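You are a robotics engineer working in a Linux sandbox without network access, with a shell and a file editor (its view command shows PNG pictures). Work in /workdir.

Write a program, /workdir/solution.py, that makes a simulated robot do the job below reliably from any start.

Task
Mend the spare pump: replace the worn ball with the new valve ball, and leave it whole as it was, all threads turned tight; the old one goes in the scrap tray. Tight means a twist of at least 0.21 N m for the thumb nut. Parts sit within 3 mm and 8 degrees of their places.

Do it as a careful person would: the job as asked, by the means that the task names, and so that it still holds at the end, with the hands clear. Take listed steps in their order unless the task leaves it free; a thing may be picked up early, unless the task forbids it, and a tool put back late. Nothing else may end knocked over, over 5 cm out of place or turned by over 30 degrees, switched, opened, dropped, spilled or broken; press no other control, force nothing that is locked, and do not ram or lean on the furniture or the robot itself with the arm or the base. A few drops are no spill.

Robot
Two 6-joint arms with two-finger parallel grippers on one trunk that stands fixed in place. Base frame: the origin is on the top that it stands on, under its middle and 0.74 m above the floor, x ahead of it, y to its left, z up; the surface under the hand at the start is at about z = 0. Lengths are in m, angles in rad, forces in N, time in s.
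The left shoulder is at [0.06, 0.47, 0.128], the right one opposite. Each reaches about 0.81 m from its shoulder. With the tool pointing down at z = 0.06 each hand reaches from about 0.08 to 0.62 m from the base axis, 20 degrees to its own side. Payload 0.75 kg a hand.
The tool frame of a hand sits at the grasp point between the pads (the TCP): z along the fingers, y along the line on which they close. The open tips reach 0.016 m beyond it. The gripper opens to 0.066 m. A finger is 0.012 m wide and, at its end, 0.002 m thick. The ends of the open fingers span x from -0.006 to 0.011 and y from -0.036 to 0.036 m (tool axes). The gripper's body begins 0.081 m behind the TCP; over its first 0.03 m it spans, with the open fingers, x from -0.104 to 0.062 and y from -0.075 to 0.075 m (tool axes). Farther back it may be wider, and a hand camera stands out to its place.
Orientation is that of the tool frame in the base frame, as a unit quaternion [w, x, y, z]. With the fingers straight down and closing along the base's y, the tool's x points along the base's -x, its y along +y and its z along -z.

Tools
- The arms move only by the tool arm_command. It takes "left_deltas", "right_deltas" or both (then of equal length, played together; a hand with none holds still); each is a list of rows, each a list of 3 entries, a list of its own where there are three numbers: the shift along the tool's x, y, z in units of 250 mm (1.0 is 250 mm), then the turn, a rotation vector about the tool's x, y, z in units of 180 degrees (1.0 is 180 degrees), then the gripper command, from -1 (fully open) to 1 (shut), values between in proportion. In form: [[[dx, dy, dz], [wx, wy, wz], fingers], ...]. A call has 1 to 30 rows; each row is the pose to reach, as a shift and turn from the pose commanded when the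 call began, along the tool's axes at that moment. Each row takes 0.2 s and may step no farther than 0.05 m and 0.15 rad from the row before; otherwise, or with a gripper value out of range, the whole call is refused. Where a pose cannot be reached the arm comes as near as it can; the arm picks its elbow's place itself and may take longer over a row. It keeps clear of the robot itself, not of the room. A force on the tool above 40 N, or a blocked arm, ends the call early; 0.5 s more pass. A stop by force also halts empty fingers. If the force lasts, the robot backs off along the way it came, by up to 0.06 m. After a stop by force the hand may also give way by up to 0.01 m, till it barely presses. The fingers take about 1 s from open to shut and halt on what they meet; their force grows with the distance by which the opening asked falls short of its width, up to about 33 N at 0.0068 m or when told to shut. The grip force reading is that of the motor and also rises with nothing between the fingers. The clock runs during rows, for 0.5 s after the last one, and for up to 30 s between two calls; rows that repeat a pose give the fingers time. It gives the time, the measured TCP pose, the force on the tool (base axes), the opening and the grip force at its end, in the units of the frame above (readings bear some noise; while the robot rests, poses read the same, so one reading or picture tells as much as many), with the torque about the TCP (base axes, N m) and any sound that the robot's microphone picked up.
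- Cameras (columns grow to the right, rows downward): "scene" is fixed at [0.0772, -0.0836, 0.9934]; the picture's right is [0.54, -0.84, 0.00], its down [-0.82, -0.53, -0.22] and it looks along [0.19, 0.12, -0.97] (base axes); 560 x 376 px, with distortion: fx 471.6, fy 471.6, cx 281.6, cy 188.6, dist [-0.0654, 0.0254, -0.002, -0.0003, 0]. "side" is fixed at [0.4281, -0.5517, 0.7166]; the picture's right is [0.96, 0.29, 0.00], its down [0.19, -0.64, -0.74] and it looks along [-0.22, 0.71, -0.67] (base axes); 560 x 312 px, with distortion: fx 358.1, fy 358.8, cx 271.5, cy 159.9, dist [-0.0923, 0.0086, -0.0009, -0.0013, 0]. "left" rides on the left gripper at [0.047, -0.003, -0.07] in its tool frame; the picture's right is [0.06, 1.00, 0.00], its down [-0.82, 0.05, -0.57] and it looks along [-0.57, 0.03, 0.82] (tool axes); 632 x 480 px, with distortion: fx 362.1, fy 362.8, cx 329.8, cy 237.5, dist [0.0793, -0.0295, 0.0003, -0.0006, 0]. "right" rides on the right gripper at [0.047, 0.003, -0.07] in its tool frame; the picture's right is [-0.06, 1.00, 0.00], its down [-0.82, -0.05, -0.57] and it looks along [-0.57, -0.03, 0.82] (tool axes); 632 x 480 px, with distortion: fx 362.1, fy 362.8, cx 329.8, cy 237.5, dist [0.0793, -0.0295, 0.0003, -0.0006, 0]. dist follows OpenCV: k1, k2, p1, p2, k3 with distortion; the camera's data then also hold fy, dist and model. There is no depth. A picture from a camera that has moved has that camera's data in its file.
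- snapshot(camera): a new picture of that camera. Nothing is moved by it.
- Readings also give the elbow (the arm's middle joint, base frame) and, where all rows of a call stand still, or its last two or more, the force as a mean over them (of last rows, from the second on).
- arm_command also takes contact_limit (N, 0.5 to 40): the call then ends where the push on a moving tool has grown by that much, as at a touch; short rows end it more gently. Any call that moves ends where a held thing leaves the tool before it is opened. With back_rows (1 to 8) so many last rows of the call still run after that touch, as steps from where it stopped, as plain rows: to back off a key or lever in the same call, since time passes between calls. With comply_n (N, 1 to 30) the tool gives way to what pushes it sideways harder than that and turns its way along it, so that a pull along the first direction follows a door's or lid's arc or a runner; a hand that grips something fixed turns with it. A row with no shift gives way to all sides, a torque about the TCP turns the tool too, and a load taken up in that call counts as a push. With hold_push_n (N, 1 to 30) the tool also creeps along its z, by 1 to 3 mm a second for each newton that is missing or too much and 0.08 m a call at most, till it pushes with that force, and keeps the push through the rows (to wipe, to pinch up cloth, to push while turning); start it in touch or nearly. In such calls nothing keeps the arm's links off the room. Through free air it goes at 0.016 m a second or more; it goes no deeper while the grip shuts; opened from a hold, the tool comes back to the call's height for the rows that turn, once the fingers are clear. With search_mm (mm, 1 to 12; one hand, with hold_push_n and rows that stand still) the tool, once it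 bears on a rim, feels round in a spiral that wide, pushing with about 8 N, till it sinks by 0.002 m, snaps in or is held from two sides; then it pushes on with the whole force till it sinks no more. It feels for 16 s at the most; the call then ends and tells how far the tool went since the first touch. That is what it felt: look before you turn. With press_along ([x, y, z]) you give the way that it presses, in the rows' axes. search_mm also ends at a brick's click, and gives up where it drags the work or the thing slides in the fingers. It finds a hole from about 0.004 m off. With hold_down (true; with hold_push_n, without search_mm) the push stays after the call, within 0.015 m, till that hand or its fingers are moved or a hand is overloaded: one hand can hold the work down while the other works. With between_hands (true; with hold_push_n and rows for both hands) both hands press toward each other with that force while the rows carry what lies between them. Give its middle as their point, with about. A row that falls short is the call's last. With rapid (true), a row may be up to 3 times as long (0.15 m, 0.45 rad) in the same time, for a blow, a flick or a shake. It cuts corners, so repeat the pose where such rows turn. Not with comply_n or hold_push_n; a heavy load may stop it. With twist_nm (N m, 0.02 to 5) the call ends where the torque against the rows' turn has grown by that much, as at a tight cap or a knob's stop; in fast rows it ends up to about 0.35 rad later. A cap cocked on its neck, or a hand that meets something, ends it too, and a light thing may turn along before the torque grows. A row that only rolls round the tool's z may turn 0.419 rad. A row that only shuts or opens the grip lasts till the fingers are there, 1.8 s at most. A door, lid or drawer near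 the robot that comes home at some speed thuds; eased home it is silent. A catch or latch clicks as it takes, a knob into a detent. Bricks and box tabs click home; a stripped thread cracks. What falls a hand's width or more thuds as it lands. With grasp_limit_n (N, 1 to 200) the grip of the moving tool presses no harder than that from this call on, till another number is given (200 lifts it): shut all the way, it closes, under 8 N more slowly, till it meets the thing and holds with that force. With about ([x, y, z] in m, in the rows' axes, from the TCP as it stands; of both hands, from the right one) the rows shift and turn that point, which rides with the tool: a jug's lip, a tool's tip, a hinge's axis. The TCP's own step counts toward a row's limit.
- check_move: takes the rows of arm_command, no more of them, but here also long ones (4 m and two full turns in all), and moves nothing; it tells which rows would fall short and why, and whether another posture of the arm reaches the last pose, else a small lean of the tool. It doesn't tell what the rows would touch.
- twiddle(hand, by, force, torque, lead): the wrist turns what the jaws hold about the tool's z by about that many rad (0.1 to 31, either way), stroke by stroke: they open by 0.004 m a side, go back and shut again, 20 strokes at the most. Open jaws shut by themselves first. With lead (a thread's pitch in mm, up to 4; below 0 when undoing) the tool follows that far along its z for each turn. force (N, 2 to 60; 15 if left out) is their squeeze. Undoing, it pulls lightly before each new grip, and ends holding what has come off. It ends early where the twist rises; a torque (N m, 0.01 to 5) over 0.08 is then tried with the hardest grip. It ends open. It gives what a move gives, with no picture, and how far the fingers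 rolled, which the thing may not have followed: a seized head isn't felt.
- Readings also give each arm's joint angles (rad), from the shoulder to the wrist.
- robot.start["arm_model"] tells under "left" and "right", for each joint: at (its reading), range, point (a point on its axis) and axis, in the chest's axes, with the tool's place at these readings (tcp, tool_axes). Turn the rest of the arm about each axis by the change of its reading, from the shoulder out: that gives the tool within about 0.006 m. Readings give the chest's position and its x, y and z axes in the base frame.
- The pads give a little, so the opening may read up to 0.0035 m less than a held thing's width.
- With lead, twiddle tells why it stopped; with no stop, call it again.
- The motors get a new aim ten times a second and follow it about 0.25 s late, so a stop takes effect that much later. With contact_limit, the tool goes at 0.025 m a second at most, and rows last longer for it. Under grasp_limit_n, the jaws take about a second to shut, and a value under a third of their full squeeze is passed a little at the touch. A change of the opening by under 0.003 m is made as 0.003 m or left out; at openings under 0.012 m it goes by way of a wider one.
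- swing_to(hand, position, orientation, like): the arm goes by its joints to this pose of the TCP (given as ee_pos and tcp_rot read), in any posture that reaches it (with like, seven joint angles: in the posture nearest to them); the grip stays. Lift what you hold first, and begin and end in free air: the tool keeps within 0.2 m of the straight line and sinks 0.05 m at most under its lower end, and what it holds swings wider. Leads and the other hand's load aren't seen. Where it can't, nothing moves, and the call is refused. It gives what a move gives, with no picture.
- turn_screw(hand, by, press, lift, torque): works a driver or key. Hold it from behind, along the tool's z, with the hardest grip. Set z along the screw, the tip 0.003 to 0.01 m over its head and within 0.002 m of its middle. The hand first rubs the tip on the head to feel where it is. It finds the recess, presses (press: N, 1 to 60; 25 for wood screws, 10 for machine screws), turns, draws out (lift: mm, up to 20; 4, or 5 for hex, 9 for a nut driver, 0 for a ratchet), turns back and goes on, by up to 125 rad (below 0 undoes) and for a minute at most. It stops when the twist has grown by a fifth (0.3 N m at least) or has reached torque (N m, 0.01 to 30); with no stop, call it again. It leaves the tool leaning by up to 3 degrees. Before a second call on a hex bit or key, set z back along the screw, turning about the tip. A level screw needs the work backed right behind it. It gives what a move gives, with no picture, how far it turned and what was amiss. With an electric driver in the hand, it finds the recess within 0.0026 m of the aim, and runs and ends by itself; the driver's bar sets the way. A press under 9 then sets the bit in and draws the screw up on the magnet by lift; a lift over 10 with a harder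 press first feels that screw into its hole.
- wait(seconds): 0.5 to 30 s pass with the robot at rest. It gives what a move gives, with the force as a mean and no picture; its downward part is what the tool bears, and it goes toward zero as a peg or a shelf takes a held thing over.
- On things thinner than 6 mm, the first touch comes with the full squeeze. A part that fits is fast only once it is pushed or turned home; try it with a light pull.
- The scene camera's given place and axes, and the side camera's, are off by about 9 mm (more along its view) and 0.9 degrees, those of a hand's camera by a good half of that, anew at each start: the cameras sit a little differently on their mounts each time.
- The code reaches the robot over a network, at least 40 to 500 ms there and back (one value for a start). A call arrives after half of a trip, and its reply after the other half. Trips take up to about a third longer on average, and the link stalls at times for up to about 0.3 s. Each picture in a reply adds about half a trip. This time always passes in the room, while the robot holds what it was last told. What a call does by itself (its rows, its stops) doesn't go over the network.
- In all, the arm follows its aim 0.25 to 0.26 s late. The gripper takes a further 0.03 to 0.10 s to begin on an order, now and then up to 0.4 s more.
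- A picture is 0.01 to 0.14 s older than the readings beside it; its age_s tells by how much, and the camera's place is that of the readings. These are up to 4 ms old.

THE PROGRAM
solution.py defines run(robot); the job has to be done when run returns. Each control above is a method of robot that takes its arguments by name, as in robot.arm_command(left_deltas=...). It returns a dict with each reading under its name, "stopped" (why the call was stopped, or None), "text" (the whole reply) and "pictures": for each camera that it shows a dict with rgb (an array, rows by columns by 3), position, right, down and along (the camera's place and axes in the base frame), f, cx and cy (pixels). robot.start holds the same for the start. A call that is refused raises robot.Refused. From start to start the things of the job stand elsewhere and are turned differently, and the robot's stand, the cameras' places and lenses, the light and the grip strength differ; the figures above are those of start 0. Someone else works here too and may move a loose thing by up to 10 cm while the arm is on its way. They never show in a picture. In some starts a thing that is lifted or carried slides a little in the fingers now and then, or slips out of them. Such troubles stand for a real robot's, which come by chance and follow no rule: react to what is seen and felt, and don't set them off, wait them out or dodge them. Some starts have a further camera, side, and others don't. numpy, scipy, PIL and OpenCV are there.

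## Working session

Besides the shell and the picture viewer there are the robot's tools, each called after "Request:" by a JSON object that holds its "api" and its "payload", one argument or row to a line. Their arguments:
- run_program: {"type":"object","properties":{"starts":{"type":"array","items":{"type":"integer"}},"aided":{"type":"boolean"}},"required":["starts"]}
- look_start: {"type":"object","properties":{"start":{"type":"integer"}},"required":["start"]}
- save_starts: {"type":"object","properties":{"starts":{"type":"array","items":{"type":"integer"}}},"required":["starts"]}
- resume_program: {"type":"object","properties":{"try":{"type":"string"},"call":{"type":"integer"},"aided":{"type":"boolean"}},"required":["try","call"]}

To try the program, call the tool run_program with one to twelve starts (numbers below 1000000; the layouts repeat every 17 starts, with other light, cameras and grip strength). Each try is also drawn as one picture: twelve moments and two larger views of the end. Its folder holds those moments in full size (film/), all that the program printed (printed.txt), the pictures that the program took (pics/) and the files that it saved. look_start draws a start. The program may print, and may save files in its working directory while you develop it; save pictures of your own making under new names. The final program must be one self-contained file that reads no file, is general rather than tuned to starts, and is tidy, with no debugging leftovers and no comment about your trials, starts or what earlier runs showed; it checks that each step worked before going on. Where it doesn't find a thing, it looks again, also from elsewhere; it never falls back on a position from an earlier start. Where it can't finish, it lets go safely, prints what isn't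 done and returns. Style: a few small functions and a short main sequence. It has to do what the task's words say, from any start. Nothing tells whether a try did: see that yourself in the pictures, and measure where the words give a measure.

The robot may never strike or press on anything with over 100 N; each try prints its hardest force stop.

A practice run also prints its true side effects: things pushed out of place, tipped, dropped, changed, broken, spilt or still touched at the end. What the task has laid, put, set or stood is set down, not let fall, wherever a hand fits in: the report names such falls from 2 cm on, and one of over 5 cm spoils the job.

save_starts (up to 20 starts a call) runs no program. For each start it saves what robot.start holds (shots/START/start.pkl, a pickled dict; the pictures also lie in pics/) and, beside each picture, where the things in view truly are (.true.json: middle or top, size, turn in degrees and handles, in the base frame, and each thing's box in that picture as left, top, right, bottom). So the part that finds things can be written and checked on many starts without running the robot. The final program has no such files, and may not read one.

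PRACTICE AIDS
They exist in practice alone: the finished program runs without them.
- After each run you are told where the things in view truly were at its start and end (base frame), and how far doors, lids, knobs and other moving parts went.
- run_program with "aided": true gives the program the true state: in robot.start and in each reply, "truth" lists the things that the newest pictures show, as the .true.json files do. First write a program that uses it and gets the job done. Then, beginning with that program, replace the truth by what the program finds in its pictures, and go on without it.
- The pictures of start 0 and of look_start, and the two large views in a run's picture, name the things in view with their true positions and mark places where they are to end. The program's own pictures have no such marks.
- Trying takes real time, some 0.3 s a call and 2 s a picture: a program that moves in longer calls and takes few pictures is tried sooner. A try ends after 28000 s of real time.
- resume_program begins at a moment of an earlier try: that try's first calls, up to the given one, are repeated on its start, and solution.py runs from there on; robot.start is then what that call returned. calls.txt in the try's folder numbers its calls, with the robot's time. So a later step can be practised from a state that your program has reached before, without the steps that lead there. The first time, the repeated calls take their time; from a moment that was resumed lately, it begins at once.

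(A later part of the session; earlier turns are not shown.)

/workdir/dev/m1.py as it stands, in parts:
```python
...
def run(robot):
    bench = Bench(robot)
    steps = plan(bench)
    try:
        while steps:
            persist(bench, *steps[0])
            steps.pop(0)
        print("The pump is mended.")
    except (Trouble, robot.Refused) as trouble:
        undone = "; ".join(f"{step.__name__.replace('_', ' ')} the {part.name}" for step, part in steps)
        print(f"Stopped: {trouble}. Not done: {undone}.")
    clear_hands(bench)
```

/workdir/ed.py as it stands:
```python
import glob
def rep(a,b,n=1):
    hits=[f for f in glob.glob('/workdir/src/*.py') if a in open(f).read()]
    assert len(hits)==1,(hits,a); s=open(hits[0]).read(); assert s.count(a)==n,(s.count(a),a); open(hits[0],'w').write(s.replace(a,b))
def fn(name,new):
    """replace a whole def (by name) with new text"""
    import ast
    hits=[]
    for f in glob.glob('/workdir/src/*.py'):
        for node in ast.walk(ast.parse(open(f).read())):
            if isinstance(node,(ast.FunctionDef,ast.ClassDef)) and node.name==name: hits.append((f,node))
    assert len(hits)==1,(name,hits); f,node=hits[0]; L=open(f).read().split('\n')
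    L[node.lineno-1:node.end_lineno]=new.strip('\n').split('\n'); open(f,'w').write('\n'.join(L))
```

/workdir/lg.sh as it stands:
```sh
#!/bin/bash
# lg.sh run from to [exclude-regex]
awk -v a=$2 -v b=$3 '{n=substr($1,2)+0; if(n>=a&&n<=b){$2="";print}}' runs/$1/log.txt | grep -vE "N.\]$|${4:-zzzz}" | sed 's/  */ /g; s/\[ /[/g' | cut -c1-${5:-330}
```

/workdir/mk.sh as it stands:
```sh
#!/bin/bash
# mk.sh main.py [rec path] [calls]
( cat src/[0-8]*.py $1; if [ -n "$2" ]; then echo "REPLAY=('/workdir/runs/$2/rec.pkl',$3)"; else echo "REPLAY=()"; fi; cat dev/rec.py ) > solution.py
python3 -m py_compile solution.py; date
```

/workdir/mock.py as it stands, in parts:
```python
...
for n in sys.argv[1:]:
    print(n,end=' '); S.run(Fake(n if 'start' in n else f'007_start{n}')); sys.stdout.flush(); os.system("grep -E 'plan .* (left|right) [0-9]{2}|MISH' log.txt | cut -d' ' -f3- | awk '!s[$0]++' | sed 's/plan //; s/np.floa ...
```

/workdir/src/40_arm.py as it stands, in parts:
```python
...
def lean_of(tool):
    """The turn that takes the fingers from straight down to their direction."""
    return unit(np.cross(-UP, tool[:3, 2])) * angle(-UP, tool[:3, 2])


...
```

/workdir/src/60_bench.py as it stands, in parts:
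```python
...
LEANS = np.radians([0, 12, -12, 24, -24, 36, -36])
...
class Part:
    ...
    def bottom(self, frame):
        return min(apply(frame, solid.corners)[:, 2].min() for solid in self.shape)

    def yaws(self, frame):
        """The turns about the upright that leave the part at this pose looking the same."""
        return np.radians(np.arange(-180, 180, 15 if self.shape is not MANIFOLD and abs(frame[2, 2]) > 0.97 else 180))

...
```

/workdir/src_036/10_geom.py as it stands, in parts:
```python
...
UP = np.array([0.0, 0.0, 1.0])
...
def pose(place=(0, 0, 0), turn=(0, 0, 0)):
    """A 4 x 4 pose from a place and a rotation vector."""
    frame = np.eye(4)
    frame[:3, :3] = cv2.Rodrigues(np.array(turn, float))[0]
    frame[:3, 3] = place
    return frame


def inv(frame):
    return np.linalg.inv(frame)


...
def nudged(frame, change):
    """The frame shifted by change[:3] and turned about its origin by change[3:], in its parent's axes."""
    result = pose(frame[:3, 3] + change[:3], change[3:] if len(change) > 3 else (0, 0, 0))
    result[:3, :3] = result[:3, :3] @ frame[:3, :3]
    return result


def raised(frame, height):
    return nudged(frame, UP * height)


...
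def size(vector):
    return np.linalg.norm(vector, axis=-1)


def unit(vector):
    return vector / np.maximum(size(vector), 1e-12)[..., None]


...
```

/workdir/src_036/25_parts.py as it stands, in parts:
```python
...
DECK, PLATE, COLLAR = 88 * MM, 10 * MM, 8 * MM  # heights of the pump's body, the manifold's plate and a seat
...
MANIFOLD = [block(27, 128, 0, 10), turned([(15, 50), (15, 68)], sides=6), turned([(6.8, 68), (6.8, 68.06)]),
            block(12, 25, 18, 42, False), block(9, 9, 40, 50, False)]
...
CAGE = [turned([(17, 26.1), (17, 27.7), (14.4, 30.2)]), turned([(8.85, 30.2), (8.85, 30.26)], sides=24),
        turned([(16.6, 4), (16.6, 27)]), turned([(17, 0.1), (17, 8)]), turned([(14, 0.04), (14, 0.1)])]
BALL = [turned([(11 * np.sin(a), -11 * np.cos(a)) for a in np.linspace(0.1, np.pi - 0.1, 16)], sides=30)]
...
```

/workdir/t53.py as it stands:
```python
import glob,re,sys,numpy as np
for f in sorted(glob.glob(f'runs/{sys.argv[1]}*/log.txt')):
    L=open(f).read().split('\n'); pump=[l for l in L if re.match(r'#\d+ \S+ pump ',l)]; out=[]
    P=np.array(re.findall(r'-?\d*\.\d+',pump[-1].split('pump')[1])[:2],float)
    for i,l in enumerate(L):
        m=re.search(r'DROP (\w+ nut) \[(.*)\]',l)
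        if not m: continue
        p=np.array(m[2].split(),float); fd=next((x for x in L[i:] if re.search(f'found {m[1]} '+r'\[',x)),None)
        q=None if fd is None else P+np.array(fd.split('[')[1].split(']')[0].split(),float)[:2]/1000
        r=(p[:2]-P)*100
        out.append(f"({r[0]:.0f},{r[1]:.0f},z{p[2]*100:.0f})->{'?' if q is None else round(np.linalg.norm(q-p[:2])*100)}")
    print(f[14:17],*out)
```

Request:
{"api": "run_program", "payload": {
  "starts": [104,105,106,107,108,109,110,112,113,114,115,117],
  "aided": true
}}

```text
start 104: the program ran to its end; ended at 575 s after 372 calls; force stops 0; side effects: none; picture: runs/037_start104/film.png
truly, at the start (base frame, m): valve ball middle [0.379, 0.056, 0.011], turned -167.0 degrees; manifold middle [0.285, -0.04, 0.122], turned -90.0 degrees; thumb nut middle [0.285, 0.07, 0.11], turned -90.0 degrees; thumb nut middle [0.285, -0.15, 0.11], turned -90.0 degrees; pump scrap top [0.321, 0.213, 0.004], turned 69.0 degrees; scrap tray middle [0.321, 0.213, 0.015], turned 69.0 degrees; ball rest middle [0.365, -0.29, 0.006], turned -90.0 degrees; leaflet middle [0.55, -0.064, 0.133], turned -97.0 degrees
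truly, at the end (base frame, m): valve ball middle [0.379, 0.056, 0.011], turned -167.0 degrees; manifold middle [0.285, -0.04, 0.122], turned -90.0 degrees; thumb nut middle [0.193, 0.229, 0.012], turned 16.0 degrees; thumb nut middle [0.278, -0.317, 0.012], turned 0.0 degrees; pump scrap top [0.321, 0.213, 0.004], turned 69.0 degrees; ball rest middle [0.365, -0.29, 0.006], turned -90.0 degrees; scrap tray middle [0.321, 0.213, 0.015], turned 69.0 degrees; sealed spares carton middle [0.645, -0.405, 0.015], turned -94.0 degrees; sealed lacquer tin middle [0.655, 0.49, 0.039], turned -45.0 degrees
Mishap: the left nut slipped out of the fingers.
Mishap: the right nut slipped out of the fingers.
Mishap: the left nut slipped out of the fingers.
Mishap: the right nut slipped out of the fingers.
Mishap: the left nut slipped out of the fingers.
Mishap: the right nut slipped out of the fingers.
done
wall 914 cpu 104 12:31:35

start 105: the program ran to its end; ended at 650 s after 385 calls; force stops 0; side effects: none; picture: runs/037_start105/film.png
truly, at the start (base frame, m): valve ball middle [0.195, -0.158, 0.011], turned -2.0 degrees; manifold middle [0.285, -0.04, 0.122], turned -90.0 degrees; thumb nut middle [0.285, 0.07, 0.11], turned -90.0 degrees; thumb nut middle [0.285, -0.15, 0.11], turned -90.0 degrees; pump scrap top [0.32, 0.238, 0.004], turned -71.0 degrees; scrap tray middle [0.32, 0.238, 0.015], turned -71.0 degrees; ball rest middle [0.365, -0.29, 0.006], turned -90.0 degrees; leaflet middle [0.603, -0.008, 0.133], turned -85.0 degrees
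truly, at the end (base frame, m): valve ball middle [0.195, -0.158, 0.011], turned -2.0 degrees; manifold middle [0.285, -0.04, 0.122], turned -90.0 degrees; thumb nut middle [0.199, 0.248, 0.012], turned -151.0 degrees; thumb nut middle [0.276, -0.299, 0.012], turned 74.0 degrees; pump scrap top [0.32, 0.238, 0.004], turned -71.0 degrees; ball rest middle [0.365, -0.29, 0.006], turned -90.0 degrees; scrap tray middle [0.32, 0.238, 0.015], turned -71.0 degrees; sealed lacquer tin middle [0.655, 0.49, 0.039], turned -45.0 degrees; sealed spares carton middle [0.645, -0.405, 0.015], turned -94.0 degrees
Mishap: the left nut slipped out of the fingers.
Mishap: the right nut slipped out of the fingers.
Mishap: the left nut slipped out of the fingers.
Mishap: the right nut slipped out of the fingers.
Mishap: the left nut slipped out of the fingers.
Mishap: the right nut slipped out of the fingers.
done
wall 1038 cpu 126 12:32:40

start 106: the program ran to its end; ended at 782 s after 447 calls; force stops 0; side effects: none; picture: runs/037_start106/film.png
truly, at the start (base frame, m): valve ball middle [0.393, 0.041, 0.011], turned 95.0 degrees; manifold middle [0.235, 0.01, 0.122], turned -90.0 degrees; thumb nut middle [0.235, 0.12, 0.11], turned -90.0 degrees; thumb nut middle [0.235, -0.1, 0.11], turned -90.0 degrees; pump scrap top [0.293, 0.223, 0.004], turned -62.0 degrees; scrap tray middle [0.293, 0.223, 0.015], turned -62.0 degrees; ball rest middle [0.315, -0.24, 0.006], turned -90.0 degrees; leaflet middle [0.536, 0.063, 0.133], turned -90.0 degrees
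truly, at the end (base frame, m): valve ball middle [0.393, 0.041, 0.011], turned 95.0 degrees; manifold middle [0.235, 0.01, 0.122], turned -90.0 degrees; thumb nut middle [0.046, -0.187, 0.012], turned -66.0 degrees; thumb nut middle [0.205, -0.233, 0.012], turned 69.0 degrees; pump scrap top [0.293, 0.223, 0.004], turned -62.0 degrees; ball rest middle [0.315, -0.24, 0.006], turned -90.0 degrees; scrap tray middle [0.293, 0.223, 0.015], turned -62.0 degrees; sealed spares carton middle [0.595, 0.375, 0.015], turned -84.0 degrees; sealed spares carton middle [0.595, -0.355, 0.015], turned -94.0 degrees; sealed lacquer tin middle [0.605, 0.54, 0.039], turned -45.0 degrees; painted swatch middle [0.615, -0.51, 0.009], turned -120.0 degrees
Mishap: the left nut slipped out of the fingers.
Mishap: the left nut slipped out of the fingers.
Mishap: the right nut slipped out of the fingers.
Mishap: the left nut slipped out of the fingers.
Mishap: the right nut slipped out of the fingers.
Mishap: the left nut slipped out of the fingers.
Mishap: the left nut slipped out of the fingers.
Mishap: the right nut slipped out of the fingers.
done
wall 1153 cpu 149 12:35:06

start 107: the program ran to its end; ended at 990 s after 512 calls; force stops 0; side effects: pump nut1 was dropped, not set down; pump nut0 was dropped, not set down; picture: runs/037_start107/film.png
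truly, at the start (base frame, m): valve ball middle [0.137, -0.198, 0.011], turned -30.0 degrees; manifold middle [0.185, 0.06, 0.122], turned -90.0 degrees; thumb nut middle [0.185, 0.17, 0.11], turned -90.0 degrees; thumb nut middle [0.185, -0.05, 0.11], turned -90.0 degrees; pump scrap top [0.313, 0.113, 0.004], turned 19.0 degrees; scrap tray middle [0.313, 0.113, 0.015], turned 19.0 degrees; ball rest middle [0.265, -0.19, 0.006], turned -90.0 degrees; leaflet middle [0.517, 0.08, 0.133], turned -94.0 degrees
truly, at the end (base frame, m): valve ball middle [0.137, -0.198, 0.011], turned -30.0 degrees; manifold middle [0.185, 0.06, 0.122], turned -90.0 degrees; thumb nut middle [0.013, 0.152, 0.012], turned 19.0 degrees; thumb nut middle [0.061, -0.206, 0.014], turned -55.0 degrees; pump scrap top [0.313, 0.113, 0.004], turned 19.0 degrees; ball rest middle [0.263, -0.19, 0.006], turned -91.0 degrees; sealed spares carton middle [0.545, 0.425, 0.015], turned -84.0 degrees; sealed spares carton middle [0.545, -0.305, 0.015], turned -94.0 degrees; painted swatch middle [0.565, -0.46, 0.009], turned -120.0 degrees; sealed lacquer tin middle [0.555, 0.59, 0.039], turned -45.0 degrees; scrap tray middle [0.313, 0.113, 0.015], turned 19.0 degrees; sealed lacquer tin middle [0.555, -0.69, 0.039], turned -113.0 degrees
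Mishap: the left nut slipped out of the fingers.
Mishap: the right nut slipped out of the fingers.
Mishap: the left nut slipped out of the fingers.
Mishap: the right nut slipped out of the fingers.
Mishap: the left nut slipped out of the fingers.
Mishap: the right nut slipped out of the fingers.
done
wall 1417 cpu 184 12:39:20

start 108: the program ran to its end; ended at 656 s after 414 calls; force stops 0; side effects: pump nut1 was dropped, not set down; pump nut0 was dropped, not set down; picture: runs/037_start108/film.png
truly, at the start (base frame, m): valve ball middle [0.38, -0.078, 0.011], turned -170.0 degrees; manifold middle [0.235, 0.01, 0.122], turned -90.0 degrees; thumb nut middle [0.235, 0.12, 0.11], turned -90.0 degrees; thumb nut middle [0.235, -0.1, 0.11], turned -90.0 degrees; pump scrap top [0.324, 0.236, 0.004], turned 66.0 degrees; scrap tray middle [0.324, 0.236, 0.015], turned 66.0 degrees; leaflet middle [0.53, 0.008, 0.133], turned -94.0 degrees; ball rest middle [0.315, -0.24, 0.006], turned -90.0 degrees
truly, at the end (base frame, m): valve ball middle [0.38, -0.078, 0.011], turned -170.0 degrees; manifold middle [0.235, 0.01, 0.122], turned -90.0 degrees; thumb nut middle [0.325, 0.426, 0.012], turned 92.0 degrees; thumb nut middle [0.212, -0.225, 0.012], turned 37.0 degrees; pump scrap top [0.324, 0.236, 0.004], turned 66.0 degrees; scrap tray middle [0.324, 0.236, 0.015], turned 66.0 degrees; ball rest middle [0.315, -0.24, 0.006], turned -90.0 degrees; sealed spares carton middle [0.595, 0.375, 0.015], turned -84.0 degrees; sealed lacquer tin middle [0.605, 0.54, 0.039], turned -45.0 degrees; sealed spares carton middle [0.595, -0.355, 0.015], turned -94.0 degrees; painted swatch middle [0.615, -0.51, 0.009], turned -120.0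 degrees
Mishap: the left nut slipped out of the fingers.
Mishap: the right nut slipped out of the fingers.
Mishap: the left nut slipped out of the fingers.
Mishap: the right nut slipped out of the fingers.
Mishap: the left nut slipped out of the fingers.
Mishap: the right nut slipped out of the fingers.
done
wall 1018 cpu 120 12:33:17

start 109: the program ran to its end; ended at 670 s after 396 calls; force stops 0; side effects: none; picture: runs/037_start109/film.png
truly, at the start (base frame, m): valve ball middle [0.472, -0.304, 0.011], turned -47.0 degrees; manifold middle [0.285, -0.04, 0.122], turned -90.0 degrees; thumb nut middle [0.285, 0.07, 0.11], turned -90.0 degrees; thumb nut middle [0.285, -0.15, 0.11], turned -90.0 degrees; pump scrap top [0.282, 0.188, 0.004], turned -118.0 degrees; scrap tray middle [0.282, 0.188, 0.015], turned -118.0 degrees; ball rest middle [0.365, -0.29, 0.006], turned -90.0 degrees; leaflet middle [0.575, -0.008, 0.133], turned -96.0 degrees
truly, at the end (base frame, m): valve ball middle [0.472, -0.304, 0.011], turned -47.0 degrees; manifold middle [0.285, -0.04, 0.122], turned -90.0 degrees; thumb nut middle [0.091, 0.174, 0.013], turned 103.0 degrees; thumb nut middle [0.261, -0.319, 0.012], turned 11.0 degrees; pump scrap top [0.282, 0.188, 0.004], turned -118.0 degrees; ball rest middle [0.365, -0.29, 0.006], turned -90.0 degrees; scrap tray middle [0.282, 0.188, 0.015], turned -118.0 degrees; sealed lacquer tin middle [0.655, 0.49, 0.039], turned -45.0 degrees; sealed spares carton middle [0.645, -0.405, 0.015], turned -94.0 degrees
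Mishap: the left nut slipped out of the fingers.
Mishap: the right nut slipped out of the fingers.
Mishap: the left nut slipped out of the fingers.
Mishap: the right nut slipped out of the fingers.
Mishap: the left nut slipped out of the fingers.
Mishap: the right nut slipped out of the fingers.
done
wall 1036 cpu 111 12:32:36

start 110: the program ran to its end; ended at 839 s after 480 calls; force stops 0; side effects: none; picture: runs/037_start110/film.png
truly, at the start (base frame, m): valve ball middle [0.36, 0.009, 0.011], turned -64.0 degrees; manifold middle [0.235, 0.01, 0.122], turned -90.0 degrees; thumb nut middle [0.235, 0.12, 0.11], turned -90.0 degrees; thumb nut middle [0.235, -0.1, 0.11], turned -90.0 degrees; pump scrap top [0.271, 0.222, 0.004], turned 19.0 degrees; scrap tray middle [0.271, 0.222, 0.015], turned 19.0 degrees; ball rest middle [0.315, -0.24, 0.006], turned -90.0 degrees; leaflet middle [0.541, -0.01, 0.133], turned -79.0 degrees
truly, at the end (base frame, m): valve ball middle [0.36, 0.009, 0.011], turned -64.0 degrees; manifold middle [0.235, 0.01, 0.122], turned -90.0 degrees; thumb nut middle [0.385, 0.344, 0.012], turned 158.0 degrees; thumb nut middle [0.318, -0.409, 0.013], turned -38.0 degrees; pump scrap top [0.271, 0.222, 0.004], turned 19.0 degrees; ball rest middle [0.324, -0.241, 0.006], turned -81.0 degrees; scrap tray middle [0.271, 0.222, 0.015], turned 19.0 degrees; sealed spares carton middle [0.595, -0.355, 0.015], turned -94.0 degrees; sealed spares carton middle [0.595, 0.375, 0.015], turned -84.0 degrees; sealed lacquer tin middle [0.605, 0.54, 0.039], turned -45.0 degrees; painted swatch middle [0.615, -0.51, 0.009], turned -120.0 degrees
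Mishap: the left nut slipped out of the fingers.
Mishap: the right nut slipped out of the fingers.
Mishap: the right nut is not where it was put.
Mishap: the left nut slipped out of the fingers.
Mishap: the right nut slipped out of the fingers.
Mishap: the left nut slipped out of the fingers.
Mishap: the right nut slipped out of the fingers.
done
wall 1268 cpu 151 12:37:38

start 112: the program ran to its end; ended at 1869 s after 786 calls; force stops 0; side effects: none; picture: runs/037_start112/film.png
truly, at the start (base frame, m): valve ball middle [0.447, -0.164, 0.011], turned 161.0 degrees; manifold middle [0.285, -0.04, 0.122], turned -90.0 degrees; thumb nut middle [0.285, 0.07, 0.11], turned -90.0 degrees; thumb nut middle [0.285, -0.15, 0.11], turned -90.0 degrees; pump scrap top [0.392, 0.197, 0.004], turned -147.0 degrees; scrap tray middle [0.392, 0.197, 0.015], turned -147.0 degrees; ball rest middle [0.365, -0.29, 0.006], turned -90.0 degrees; leaflet middle [0.6, -0.042, 0.133], turned -87.0 degrees
truly, at the end (base frame, m): valve ball middle [0.447, -0.164, 0.011], turned 161.0 degrees; manifold middle [0.285, -0.04, 0.122], turned -90.0 degrees; thumb nut middle [0.296, 0.56, 0.013], turned -26.0 degrees; thumb nut middle [0.255, -0.282, 0.012], turned 77.0 degrees; pump scrap top [0.392, 0.197, 0.004], turned -147.0 degrees; ball rest middle [0.365, -0.29, 0.006], turned -90.0 degrees; scrap tray middle [0.392, 0.197, 0.015], turned -147.0 degrees; sealed lacquer tin middle [0.655, 0.49, 0.039], turned -45.0 degrees; sealed spares carton middle [0.645, -0.405, 0.015], turned -94.0 degrees; sealed spares carton middle [0.645, 0.325, 0.015], turned -84.0 degrees
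Mishap: the left nut slipped out of the fingers.
Mishap: the right nut slipped out of the fingers.
Mishap: the left nut slipped out of the fingers.
Mishap: there is no room for a hand round the left nut.
Mishap: there is no room for a hand round the left nut.
Mishap: there is no room for a hand round the left nut.
Mishap: there is no room for a hand round the left nut.
Mishap: there is no room for a hand round the left nut.
Mishap: there is no room for a hand round the left nut.
Mishap: there is no room for a hand round the left nut.
a step failed again and again
wall 2194 cpu 266 12:52:19

start 113: the program ran to its end; ended at 811 s after 445 calls; force stops 0; side effects: none; picture: runs/037_start113/film.png
truly, at the start (base frame, m): valve ball middle [0.175, -0.164, 0.011], turned -114.0 degrees; manifold middle [0.285, -0.04, 0.122], turned -90.0 degrees; thumb nut middle [0.285, 0.07, 0.11], turned -90.0 degrees; thumb nut middle [0.285, -0.15, 0.11], turned -90.0 degrees; pump scrap top [0.322, 0.16, 0.004], turned -2.0 degrees; scrap tray middle [0.322, 0.16, 0.015], turned -2.0 degrees; ball rest middle [0.365, -0.29, 0.006], turned -90.0 degrees; leaflet middle [0.566, -0.029, 0.133], turned -71.0 degrees
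truly, at the end (base frame, m): valve ball middle [0.175, -0.164, 0.011], turned -114.0 degrees; manifold middle [0.285, -0.04, 0.122], turned -90.0 degrees; thumb nut middle [0.27, 0.298, 0.012], turned 46.0 degrees; thumb nut middle [0.254, -0.284, 0.012], turned 88.0 degrees; pump scrap top [0.322, 0.16, 0.004], turned -2.0 degrees; ball rest middle [0.365, -0.29, 0.006], turned -90.0 degrees; scrap tray middle [0.322, 0.16, 0.015], turned -2.0 degrees; sealed spares carton middle [0.645, -0.405, 0.015], turned -94.0 degrees; sealed lacquer tin middle [0.655, 0.49, 0.039], turned -45.0 degrees
Mishap: the left nut slipped out of the fingers.
Mishap: the right nut slipped out of the fingers.
Mishap: the left nut slipped out of the fingers.
Mishap: the right nut slipped out of the fingers.
Mishap: the left nut slipped out of the fingers.
Mishap: the right nut slipped out of the fingers.
done
wall 1167 cpu 126 12:35:48

start 114: the program ran to its end; ended at 633 s after 391 calls; force stops 0; side effects: none; picture: runs/037_start114/film.png
truly, at the start (base frame, m): valve ball middle [0.29, -0.056, 0.011], turned 47.0 degrees; manifold middle [0.185, -0.04, 0.122], turned -90.0 degrees; thumb nut middle [0.185, 0.07, 0.11], turned -90.0 degrees; thumb nut middle [0.185, -0.15, 0.11], turned -90.0 degrees; pump scrap top [0.299, 0.252, 0.004], turned -81.0 degrees; leaflet middle [0.472, -0.098, 0.133], turned -96.0 degrees; scrap tray middle [0.299, 0.252, 0.015], turned -81.0 degrees; ball rest middle [0.265, -0.29, 0.006], turned -90.0 degrees
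truly, at the end (base frame, m): valve ball middle [0.29, -0.056, 0.011], turned 47.0 degrees; manifold middle [0.185, -0.04, 0.122], turned -90.0 degrees; thumb nut middle [0.184, 0.245, 0.012], turned -133.0 degrees; thumb nut middle [0.327, -0.476, 0.012], turned 75.0 degrees; pump scrap top [0.299, 0.252, 0.004], turned -81.0 degrees; ball rest middle [0.265, -0.29, 0.006], turned -90.0 degrees; scrap tray middle [0.299, 0.252, 0.015], turned -81.0 degrees; sealed lacquer tin middle [0.555, 0.49, 0.039], turned -45.0 degrees; sealed spares carton middle [0.545, -0.405, 0.015], turned -94.0 degrees; sealed spares carton middle [0.545, 0.325, 0.015], turned -84.0 degrees; painted swatch middle [0.565, -0.56, 0.009], turned -120.0 degrees; leaflet middle [0.472, -0.098, 0.133], turned -96.0 degrees
Mishap: the left nut slipped out of the fingers.
Mishap: the right nut slipped out of the fingers.
Mishap: the left nut slipped out of the fingers.
Mishap: the right nut slipped out of the fingers.
Mishap: the left nut slipped out of the fingers.
Mishap: the right nut slipped out of the fingers.
done
wall 999 cpu 108 12:32:00

start 115: the program ran to its end; ended at 317 s after 151 calls; force stops 0; side effects: pump nut0 on the floor; picture: runs/037_start115/film.png
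truly, at the start (base frame, m): valve ball middle [0.09, -0.025, 0.011], turned 23.0 degrees; manifold middle [0.235, 0.06, 0.122], turned -90.0 degrees; thumb nut middle [0.235, 0.17, 0.11], turned -90.0 degrees; thumb nut middle [0.235, -0.05, 0.11], turned -90.0 degrees; pump scrap top [0.304, 0.279, 0.004], turned 7.0 degrees; scrap tray middle [0.304, 0.279, 0.015], turned 7.0 degrees; leaflet middle [0.503, 0.088, 0.133], turned -85.0 degrees; ball rest middle [0.315, -0.19, 0.006], turned -90.0 degrees; painted swatch middle [0.615, -0.46, 0.009], turned -120.0 degrees
truly, at the end (base frame, m): valve ball middle [0.09, -0.025, 0.011], turned 23.0 degrees; manifold middle [0.235, 0.06, 0.122], turned -90.0 degrees; thumb nut middle [-0.454, 0.065, -0.727], turned -29.0 degrees; thumb nut middle [0.235, -0.05, 0.11], turned -90.0 degrees; pump scrap top [0.304, 0.279, 0.004], turned 7.0 degrees; scrap tray middle [0.304, 0.279, 0.015], turned 7.0 degrees; ball rest middle [0.315, -0.19, 0.006], turned -90.0 degrees; sealed spares carton middle [0.595, 0.425, 0.015], turned -84.0 degrees; sealed spares carton middle [0.595, -0.305, 0.015], turned -94.0 degrees; painted swatch middle [0.615, -0.46, 0.009], turned -120.0 degrees; sealed lacquer tin middle [0.605, 0.59, 0.039], turned -45.0 degrees; leaflet middle [0.503, 0.088, 0.133], turned -85.0 degrees
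Mishap: the left nut slipped out of the fingers.
the left nut is nowhere to be seen
wall 441 cpu 38 12:23:06

start 117: the program ran to its end; ended at 650 s after 403 calls; force stops 0; side effects: none; picture: runs/037_start117/film.png
truly, at the start (base frame, m): valve ball middle [0.274, 0.118, 0.011], turned 132.0 degrees; manifold middle [0.135, 0.01, 0.122], turned -90.0 degrees; thumb nut middle [0.135, 0.12, 0.11], turned -90.0 degrees; thumb nut middle [0.135, -0.1, 0.11], turned -90.0 degrees; pump scrap top [0.084, 0.193, 0.004], turned -158.0 degrees; leaflet middle [0.412, -0.002, 0.133], turned -80.0 degrees; sealed spares carton middle [0.495, -0.355, 0.015], turned -94.0 degrees; painted swatch middle [0.515, -0.51, 0.009], turned -120.0 degrees; scrap tray middle [0.084, 0.193, 0.015], turned -158.0 degrees; ball rest middle [0.215, -0.24, 0.006], turned -90.0 degrees; sealed spares carton middle [0.495, 0.375, 0.015], turned -84.0 degrees; sealed lacquer tin middle [0.505, -0.74, 0.039], turned -113.0 degrees
truly, at the end (base frame, m): valve ball middle [0.274, 0.118, 0.011], turned 132.0 degrees; manifold middle [0.135, 0.01, 0.122], turned -90.0 degrees; thumb nut middle [0.32, 0.335, 0.012], turned 104.0 degrees; thumb nut middle [-0.019, -0.195, 0.012], turned 113.0 degrees; pump scrap top [0.084, 0.193, 0.004], turned -158.0 degrees; ball rest middle [0.215, -0.24, 0.006], turned -90.0 degrees; sealed spares carton middle [0.495, 0.375, 0.015], turned -84.0 degrees; sealed spares carton middle [0.495, -0.355, 0.015], turned -94.0 degrees; sealed lacquer tin middle [0.505, 0.54, 0.039], turned -45.0 degrees; painted swatch middle [0.515, -0.51, 0.009], turned -120.0 degrees; scrap tray middle [0.084, 0.193, 0.015], turned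 -158.0 degrees; sealed lacquer tin middle [0.505, -0.74, 0.039], turned -113.0 degrees
Mishap: the left nut slipped out of the fingers.
Mishap: the right nut slipped out of the fingers.
Mishap: the left nut slipped out of the fingers.
Mishap: the left nut slipped out of the fingers.
Mishap: the right nut slipped out of the fingers.
Mishap: the left nut slipped out of the fingers.
Mishap: the right nut slipped out of the fingers.
done
wall 1034 cpu 120 12:32:36
```

```bash
cd /workdir; python3 t53.py 037; for s in 104 107 108 110; do echo $s; grep -E "^#[0-9]+ \S+ open" runs/037_start$s/log.txt | awk '{printf "%s %s; ", $1,$5}'; echo; done; ./sm.sh runs/037_start107 runs/037_start110 runs/037_start112 | grep -vE "DROP|MISHAP.*slipped"
```

```text
104 (-0,11,z12)->0 (-1,-15,z16)->16 (-12,24,z6)->1 (-2,-28,z6)->1 (-14,16,z11)->7 (-6,-22,z6)->1
105 (-4,16,z16)->3 (-1,-11,z16)->1 (-12,33,z12)->2 (-6,-22,z11)->4 (-7,27,z11)->10 (-19,-18,z12)->4
106 (1,13,z16)->13 (-2,-14,z15)->4 (6,-30,z13)->1 (-15,-20,z12)->2 (-4,-24,z11)->1 (19,-33,z6)->1
107 (5,21,z8)->5 (-12,-18,z15)->3 (-18,13,z9)->3 (-14,-24,z21)->0 (-16,9,z14)->7 (14,-31,z11)->2
108 (-3,17,z16)->26 (0,-15,z16)->16 (6,35,z11)->13 (2,-31,z13)->3 (9,36,z15)->4 (-3,-26,z11)->7
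109 (0,11,z14)->1 (0,-12,z12)->1 (-15,15,z9)->7 (-3,-25,z8)->1 (4,34,z12)->2 (3,-42,z11)->1
110 (0,11,z14)->0 (-0,-13,z15)->52 (-14,21,z6)->0 (-3,-22,z11)->28 (2,29,z11)->12 (-0,-25,z13)->7
112 (0,11,z12)->0 (0,-11,z12)->0 (0,34,z11)->26
113 (-1,12,z16)->41 (0,-11,z12)->0 (-1,36,z6)->4 (-3,-24,z13)->1 (-12,22,z11)->6 (9,-14,z12)->3
114 (-0,11,z12)->0 (1,-11,z15)->14 (-2,24,z6)->1 (13,-38,z22)->9 (-11,25,z11)->1 (17,-37,z6)->3
115 (-4,12,z16)->?
117 (11,22,z15)->6 (1,-11,z14)->1 (21,33,z11)->8 (-0,-23,z8)->1 (24,36,z22)->0 (-5,-22,z11)->12
104
#97 z27.5; #182 z29.0; #227 z24.2; #272 z23.0; #321 z18.2; #368 z24.7; 
107
#94 z20.6; #184 z21.0; #235 z23.5; #282 z21.7; #329 z22.0; #507 z20.9; 
108
#104 z16.2; #198 z22.5; #250 z27.9; #301 z22.7; #359 z18.0; #410 z24.9; 
110
#98 z26.7; #239 z25.0; #270 z26.3; #322 z25.7; #378 z25.3; #426 z25.2; #475 z24.1; 
== 037_start107 low #354/3:0.59 #359/3:0.61 #367/3:0.61 #377/3:0.65 #380/3:0.57 #387/3:0.64 F 16 tight stuck misses 18
   #60 heard: thud
   #65 found left nut [26.1 253.3 23.2] tilt [0. 0.6] yaw 0.3 true [25. 253. 12.] 180
   #151 heard: thud
   #157 found right nut [-92.3 -176.7 6. ] tilt [-15.3 -51.4] yaw -104.4 true [-100. -187. 13.] 68
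== 037_start110 low #166/3:0.59 #191/3:0.57 #257/3:0.65 #344/3:0 F 23 tight stuck misses 22
   #73 found left nut [0.5 111.5 108.9] tilt [-1.7 3. ] yaw 0.2 true [0. 110. 118.] 0
   #215 found right nut [169.8 -618.2 10.7] tilt [-44.2 -36. ] yaw -140.9 true [164. -636. 10.] 85
   #241 MISHAP the right nut is not where it was put
   #246 found right nut [-1.8 -266.4 2.8] tilt [3.3 -1.7] yaw 0.2 true [3. -269. 12.] 0
   #259 hold 1.9,-0.3,-0.4 -0.3,6.2,-0.2 
== 037_start112 low #215/3:0.02 #257/3:0.65 #259/3:0.64 #277/3:0.41 #291/3:0.65 #301/3:0.65 F 19 tight stuck misses 187
   #72 found left nut [1.4 112.8 108.2] tilt [-4. 0.5] yaw -0.0 true [0. 110. 118.] 0
   #167 found right nut [1.3 -111. 106.5] tilt [-3.9 -5. ] yaw 0.2 true [0. -110. 118.] 0
   #208 heard: thud
```

```bash
cd /workdir && cat runs/0{26,28,29,30,31}_*/log.txt | grep -oE "heard: [a-z ,]+" | sort | uniq -c; for f in runs/0{29,30,31}_*/log.txt; do grep "held cage" $f | tail -1 | grep -oE "yaw \S+" | cut -d' ' -f2; done | tr '\n' ' '; echo; for f in runs/0{29,30,31}_*/log.txt; do grep "held manifold" $f | tail -1 | grep -oE "yaw \S+" | cut -d' ' -f2; done | tr '\n' ' '; echo; ./sm.sh runs/031_start241 runs/030_start225 runs/031_start239; cat src/50_scene.py
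```

```text
     10 heard: thud
      1 heard: thud, thud
0.3 -0.5 -0.1 0.0 29.7 -0.0 -0.0 -0.0 0.1 -0.4 -30.1 -0.1 -0.5 0.1 0.3 0.3 0.1 0.0 0.0 0.2 -0.0 -0.0 -0.6 0.2 0.1 -0.0 0.1 -30.0 -0.1 0.0 -0.2 0.2 0.2 
0.1 -0.8 -0.0 0.3 -0.3 -0.2 -0.4 0.0 0.0 0.1 -0.1 -0.1 -0.3 -0.3 -0.1 0.0 -0.1 -0.1 0.0 -0.0 -0.2 0.2 0.0 -0.0 -0.0 0.2 -0.0 0.1 -0.2 0.0 -0.1 0.0 -0.0 
== 031_start241 low #390/19:0.65 #397/19:0.58 F 22 tight 0.38 0.4 0.43 stuck #377manifold #379manifold #381manifold #409manifold #411manifold #413manifold #465manifold #467manifold misses 0
   #381 MISHAP the manifold does not go into its place
   #413 MISHAP the manifold does not go into its place
== 030_start225 low F 19 tight 0.42 0.44 0.42 stuck #378manifold #380manifold #382manifold #383manifold misses 0
   #383 MISHAP the manifold does not go into its place
== 031_start239 low #73/3:0.6 #187/7:0.31 #431/7:0.38 #434/7:0.4 #436/7:0.28 F 19 tight 0.44 0.42 0.44 stuck #427manifold #429manifold #431manifold #493manifold #495manifold misses 1
   #68 heard: thud
   #68 MISHAP the left nut slipped out of the fingers
   #75 found left nut [-137.8 245.4 8.1] tilt [9. -53.] yaw -80.9
   #188 MISHAP the manifold slipped out of the fingers
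   #193 found manifold [-0.6 -0.4 87. ] tilt [0.1 0.3] yaw -0.1
   #429 hold -1.3,6.2,-2.3 -6.5,-1.4,-0.0 
   #431 MISHAP the manifold does not go into its place


# ---------------------------------------------------------------- the table

CELL = 0.005
GRID = np.dstack(np.meshgrid(np.arange(-0.06, 0.66, CELL), np.arange(-0.6, 0.6, CELL), 0, indexing="ij"))


def bare_table(picture):
    """For each grid cell, how far the bare table reaches round it."""
    pixels = picture.shows_at(GRID)
    tone = sample(cv2.GaussianBlur(picture.tone, (0, 0), 1), pixels)
    slope = np.hypot(*map(contrast, np.gradient(tone, axis=(0, 1))))
    even = (slope < max(0.018, 3 * np.median(slope))) & picture.clear(pixels)
    _, labels, stats, _ = cv2.connectedComponentsWithStats(cv2.medianBlur(even.astype(np.uint8), 3), connectivity=4)
    areas = np.r_[0, stats[1:, cv2.CC_STAT_AREA]]
    table = areas[labels] > areas.max() / 6
    return cv2.distanceTransform(np.pad(table, 1).astype(np.uint8), cv2.DIST_L2, 5)[1:-1, 1:-1] * CELL


def find_leaflet(picture):
    """The pose at which the leaflet's border is brighter inside than outside."""
    rise = unit(np.array([0.138, 0, 0.265]))
    border = [((-0.096, y, 0), rise) for y in np.linspace(-0.19, 0.19, 14)]
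    border += [((-0.096, 0.21 * side, 0) + rise * up, (0, -side, 0))
               for side in (1, -1) for up in np.linspace(0.02, 0.2, 6)]
    points, inward = np.moveaxis(np.array(border), 1, 0)
    places = GRID[70::2, 60:-60:2].reshape(-1, 1, 3)
    grey = picture.tone.mean(2)
    best = []
    for yaw in np.radians(np.arange(-45, 46, 2)):
        inner, outer = (sample(grey, picture.shows_at(places + apply(pose(turn=UP * yaw), points + inward * step)))
                        for step in (0.007, -0.011))
        score = (inner - outer).clip(-0.05, 0.08).mean(1)
        best.append((score.max(), pose(places[score.argmax(), 0], UP * yaw)))
    return max(best, key=lambda entry: entry[0])[1]


def find_slab(picture, marked, half_x, half_y, height):
    """The pose of a level rectangle that the marked pixels fill at a height, or None."""
    pixels = picture.shows_at(GRID + UP * height)
    evidence = np.float32((2 * sample(np.float32(marked), pixels) - 1) * picture.clear(pixels))
    offsets = GRID[:61, :61] - GRID[30, 30]
    best = [(0.3, None)]
    for yaw in np.radians(np.arange(-90, 90, 2)):
        out = (np.abs(apply(pose(turn=-UP * yaw), offsets)[..., :2]) - (half_x, half_y)).max(2)
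        inside, wider = ((0.5 - (out - margin) / CELL).clip(0, 1) for margin in (0, 0.015))
        score = (cv2.filter2D(evidence, -1, inside, borderType=cv2.BORDER_CONSTANT)
                 - cv2.filter2D(evidence.clip(0), -1, wider - inside, borderType=cv2.BORDER_CONSTANT)) / inside.sum()
        best.append((score.max(), pose(GRID.reshape(-1, 3)[score.argmax()], UP * yaw)))
    return max(best, key=lambda entry: entry[0])[1]


def find_tray(picture):
    return find_slab(picture, coloured(picture, "red"), 0.045, 0.06, 0.02)


def find_pump(picture):
    """The pose of the whole pump, from the manifold's plate with the nuts on it, or None."""
    whole = BODY + placed(MANIFOLD, pose(UP * DECK))
    whole += [solid for y in (STUD_Y, -STUD_Y) for solid in placed(NUT, pose((0, y, DECK + PLATE)))]
    frame = find_slab(picture, coloured(picture, "slate") | coloured(picture, "brass"), 0.027, 0.128, DECK + PLATE)
    if frame is None:
        return None
    leeway = 0.01, 0.01, 0.01, 0.005, 0.005, 0.1
    seen, _ = locate(picture, whole, inv(picture.frame) @ frame, leeway, 0.6, (4, 3, 2, 2))
    return None if seen is None else picture.frame @ seen
```

```bash
cd /workdir && for f in runs/0{29,30,31}_*/log.txt; do if grep "held cage" $f | tail -1 | grep -qE "yaw -?(29|30)"; then echo $f; grep -E "plan cage|free cage" $f | cut -d' ' -f1,3- | uniq -f1 | cut -c1-120; fi; done; ./lg.sh 031_start241 358 384 " fit " 170
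```

```text
runs/029_start216/log.txt
#186 plan cage right 5.5 [ 0. -0.  4.]
#189 free cage [('right', array([ 0.335, -0.37 ]), 0, np.float64(-0.01))]
#189 plan cage right 5.8 [ 0. -0.  4.]
#206 free cage [('right', array([ 0.335, -0.37 ]), 0, np.float64(-0.01))]
#206 plan cage right 8.5 [ -0.   0. 115.]
#288 plan cage right 4.4 [ -0.  -0. -65.]
#300 plan cage right 8.9 [  -1.    0. -146.]
#327 plan cage right 5.8 [ 0. -0.  4.]
#330 plan cage right 6.2 [ 0. -0.  4.]
runs/029_start49/log.txt
#186 plan cage right 5.8 [ 0. -0. -4.]
#189 free cage [('right', array([ 0.055, -0.21 ]), 0, np.float64(0.007))]
#189 plan cage right 6.1 [ 0. -0. -4.]
#205 free cage [('right', array([ 0.055, -0.21 ]), 0, np.float64(0.007))]
#205 plan cage right 3.9 [ -1.  -0. -16.]
#285 plan cage right 3.4 [ 0.  0. 44.]
#298 plan cage right 9.1 [-1. -1. 26.]
#326 plan cage right 6.0 [ 0. -0. -4.]
#328 plan cage right 6.3 [ 0. -0. -4.]
runs/031_start236/log.txt
#188 plan cage right 5.8 [ 0. -0. -5.]
#191 free cage [('right', array([ 0.05, -0.21]), 0, np.float64(0.008))]
#191 plan cage right 6.1 [ 0. -0. -5.]
#209 free cage [('right', array([ 0.05, -0.21]), 0, np.float64(0.008))]
#209 plan cage right 3.8 [ -0.   0. -17.]
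#291 plan cage right 3.2 [ 0.  0. 43.]
#303 plan cage right 9.0 [-1. -1. 25.]
#330 plan cage right 6.1 [ 0. -0. -5.]
#332 plan cage right 6.3 [ 0. -0. -5.]
#358 lower -0.4,0.4,-43.9 0.0,0.0,0.2 r z190.5 lag 2,1,-25 f 4,8,0 tq 0.0 w 29.3
#359 lower -0.4,0.5,-40.8 0.0,0.0,0.2 r z187.4 lag 2,1,-25 f 5,7,0 tq 0.02 w 29.3
#360 lower -0.3,0.3,-38.7 0.0,0.0,-0.1 r z185.3 lag 2,1,-24 f 4,8,-1 tq 0.03 w 29.3
#361 lower -0.5,-0.2,-35.6 0.0,0.0,-0.1 r z182.2 lag 3,1,-24 f 4,7,-0 tq -0.02 w 29.3
#362 lower -0.5,-0.3,-35.5 -0.2,0.2,-0.1 r z182.1 lag 3,1,-21 f 3,5,1 tq -0.01 w 29.3
#363 lower 0.6,0.7,-32.1 0.0,0.0,-0.2 r z178.7 lag 2,1,-21 f 3,6,0 tq 0.01 w 29.3
#364 lower 0.6,0.4,-29.8 -0.1,0.0,-0.2 r z176.4 lag 2,0,-21 f 4,6,0 tq 0.02 w 29.3
#365 lower 0.6,0.3,-29.5 -0.1,0.0,0.2 r z176.1 lag 1,0,-18 f 4,5,-1 tq 0.01 w 29.3
#366 lower 0.1,-0.0,-26.8 -0.2,0.2,0.2 r z173.4 lag 1,-0,-18 f 2,5,-0 tq 0.02 w 29.3
#367 lower 0.3,-0.4,-24.6 -0.2,0.2,0.2 r z171.2 lag 1,0,-17 f 2,4,-1 tq 0.03 w 29.3
#368 lower 0.1,-0.4,-23.1 -0.3,0.2,0.2 r z169.7 lag 1,0,-15 f 2,4,0 tq -0.01 w 29.3
#369 lower 0.5,0.0,-19.0 -0.2,0.0,0.2 r z165.6 lag 0,0,-17 f 2,5,-0 tq -0.01 w 29.3
#370 lower 0.5,-0.2,-18.7 -0.3,0.0,-0.0 r z165.3 lag 0,-0,-14 f 2,4,-1 tq 0.03 w 29.3
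#371 lower 0.7,-0.1,-15.9 -0.3,0.0,-0.0 r z162.5 lag -1,-0,-14 f 2,3,-1 tq -0.02 w 29.3
#372 lower 0.6,-0.1,-13.7 -0.3,0.0,-0.2 r z160.3 lag -1,-0,-13 f 1,5,1 tq 0.01 w 29.3
#373 lower 0.2,-0.4,-12.2 -0.4,0.2,-0.2 r z158.8 lag -1,-0,-11 f 1,1,1 tq 0.0 w 29.3
#374 lower 0.6,0.4,-12.3 -0.2,0.0,-0.4 r z158.9 lag -2,-1,-8 f -2,-2,-0 tq 0.05 w 29.3
#375 lower -0.0,0.0,-12.2 -0.3,0.2,-0.0 r z158.8 lag -1,-1,-5 f 1,1,-1 tq 0.01 w 29.3
#376 lower -0.7,-0.4,-11.8 -0.4,0.3,-0.0 r z158.4 lag -1,-1,-3 f -1,-2,7 tq 0.04 w 29.3
#377 hold 0.0,0.1,0.0 -0.1,0.1,-0.0 [0.0048 -0.0067 -1. -0.0009 0.0003 0.0666]
#377 stuck manifold [0.6 0.5 91.8] tilt [-0.2 -0.5] yaw 0.0
#378 arm_command ['the right tool went since the first touch: [-0.0023, 0.0004, -0.0019]']
#379 hold 1.6,3.4,-1.6 -3.5,1.4,-0.6 [-0.0207 -0.0684 -0.9974 0.0008 0.0038 0.065 ]
#379 stuck manifold [-2.5 0.6 90.9] tilt [0.6 -0.8] yaw -0.0
#380 arm_command ['the right tool went since the first touch: [-0.0004, 0.0, -0.0012]']
#381 hold 0.4,-0.8,-1.6 0.7,0.5,-0.7 [-0.0306 -0.0561 -0.998 0.0012 0.003 0.0634]
#381 stuck manifold [-1.9 0.4 91.5] tilt [-0.4 -0.6] yaw -0.0
#381 MISHAP the manifold does not go into its place
#384 hold -1.8,-0.1,0.1 0.1,-1.8,-0.2 [0.0007 -0.0539 -0.9985 -0.0006 0.0029 0.0635]
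#384 plan manifold right 16.1 [-3. 0. -64.]
```

```bash
cd /workdir && python3 - <<'E'
from ed import *
fn('placings','''
    def placings(self, frame, hold):
        """Tool poses that stand the part, held like that, at a pose or as near to upright as can be, with costs."""
        floor, most = self.bottom(frame), np.radians(52) if self.shape is MANIFOLD else LEANS.max()
        keeps_heading = self.shape is MANIFOLD or self.shape is CAGE and floor > DECK / 2
        for yaw, lean in itertools.product(self.yaws(frame), LEANS if self.shape is BALL else [0]):
            tool = frame @ pose(turn=UP * yaw) @ pose(turn=(0, lean, 0)) @ inv(hold)
            excess = unit(lean_of(tool)) * max(0, size(lean_of(tool)) - most)
            tool = nudged(tool @ hold, np.r_[0, 0, 0, -excess]) @ inv(hold)
            yield raised(tool, floor - self.bottom(tool @ hold)), 6 * abs(lean) + 15 * abs(yaw) * keeps_heading
''')
E
./mk.sh dev/m1.py; python3 - <<'E'
s=open('/workdir/mock.py').read()
i=s.index('os.system(')
s=s[:i]+'''os.system("grep -E 'plan cage|MISH|held cage' log.txt | cut -d' ' -f3- | uniq | sed 's/plan cage //; s/np.float..//g; s/array//; s/  */ /g; s/held cage.*yaw/YAW/' | tr '\\\\n' ';'; grep -A30 Traceback log.txt; echo")\n'''
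open('/workdir/mock2.py','w').write(s)
E
(OMP_NUM_THREADS=1 python3 mock2.py $(for s in 220 221 222 223 224 225 226 227 228; do echo 030_start$s; done) > /tmp/a.out &
OMP_NUM_THREADS=1 python3 mock2.py 030_start229 030_start230 $(for s in 231 232 233 234 235 236; do echo 031_start$s; done) 029_start216 > /tmp/b.out; wait); cat /tmp/a.out /tmp/b.out | grep -v ^wall | paste - - | sed 's/The pump is mended.//; s/\[ \?-\?[01]\. -\?[01]\. /[/g'
```

```text
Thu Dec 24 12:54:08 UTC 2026
030_start220 	right 5.8 [1.];right 3.6 [-80.];right 3.6 [-80.];right 5.7 [1.];YAW -0.0;YAW -0.0;right 5.8 [1.];
030_start221 	right 6.4 [-5.];right 2.5 [-10.];right 6.4 [-5.];YAW 0.0;YAW -0.0;right 6.4 [-5.];
030_start222 	right 6.1 [3.];right 2.5 [-3.];right 2.5 [-3.];right 6.0 [3.];YAW 0.0;YAW 0.0;right 6.1 [3.];
030_start223 	right 6.1 [-1.];right 2.5 [-7.];right 2.5 [-7.];right 6.0 [-1.];YAW -0.0;YAW 0.0;right 6.1 [-1.];
030_start224 	right 6.1 [2.];right 2.8 [46.];right 6.0 [2.];YAW 0.0;YAW 0.0;right 6.1 [2.];
030_start225 	right 6.2 [4.];right 3.6 [-33.];right 3.6 [-33.];right 6.1 [4.];YAW 0.0;YAW 0.0;right 6.2 [4.];
030_start226 	left 6.2 [0.];left 2.5 [5.];left 2.5 [5.];left 6.1 [0.];YAW -0.0;YAW -0.0;left 6.2 [0.];
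030_start227 	right 6.4 [6.];right 3.0 [61.];right 6.3 [6.];YAW -0.0;YAW -0.0;right 6.4 [6.];
030_start228 	right 6.0 [-1.];right 2.5 [-3.];right 2.4 [-3.];right 6.0 [-1.];YAW 0.0;YAW 0.0;right 6.0 [-1.];
030_start229 	right 6.2 [-6.];right 4.4 [43.];right 6.2 [-6.];YAW 0.0;YAW 0.0;right 6.2 [-6.];
030_start230 	left 6.4 [-5.];left 2.5 [-4.];left 2.5 [-4.];left 6.3 [-5.];YAW 0.0;YAW 0.0;left 6.4 [-5.];
031_start231 	right 6.1 [0.];right 2.5 [-5.];right 2.5 [-5.];right 6.0 [0.];YAW 0.0;YAW 0.0;right 6.1 [0.];
031_start232 	right 6.1 [2.];right 2.8 [-56.];right 6.0 [2.];YAW 0.0;YAW -0.0;right 6.1 [2.];
031_start233 	right 5.8 [4.];right 2.5 [-3.];right 2.4 [-3.];right 5.7 [4.];YAW 0.0;YAW 0.0;right 5.8 [4.];
031_start234 	left 6.3 [6.];left 3.5 [-9.];left 6.2 [6.];YAW -0.0;YAW -0.0;left 6.3 [6.];
031_start235 REFUSED snapshot 'side'	Mishap: 'side'.
REFUSED snapshot 'side'	Mishap: 'side'.
REFUSED snapshot 'side'	Mishap: 'side'.
REFUSED snapshot 'side'	Mishap: 'side'.
REFUSED snapshot 'side'	Mishap: 'side'.
REFUSED snapshot 'side'	Mishap: 'side'.
REFUSED snapshot 'side'	Mishap: 'side'.
REFUSED snapshot 'side'	Mishap: 'side'.
Stopped: a step failed again and again. Not done: find the new ball; take off the left nut; take off the right nut; take off the manifold; single out the worn ball; take off the cage; scrap the worn ball; put on the new ball; cage in the new ball; put on the other cage; put on the manifold; screw on the left nut; screw on the right nut; screw on the left nut.	MISHAP 'side';
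031_start236 	right 6.4 [-6.];right 2.7 [38.];right 6.3 [-6.];YAW 0.0;YAW 0.0;right 6.4 [-6.];
029_start216 	right 5.8 [1.];right 7.1 [35.];right 7.2 [35.];right 5.8 [1.];YAW -0.0;YAW -0.0;right 5.8 [1.];
```

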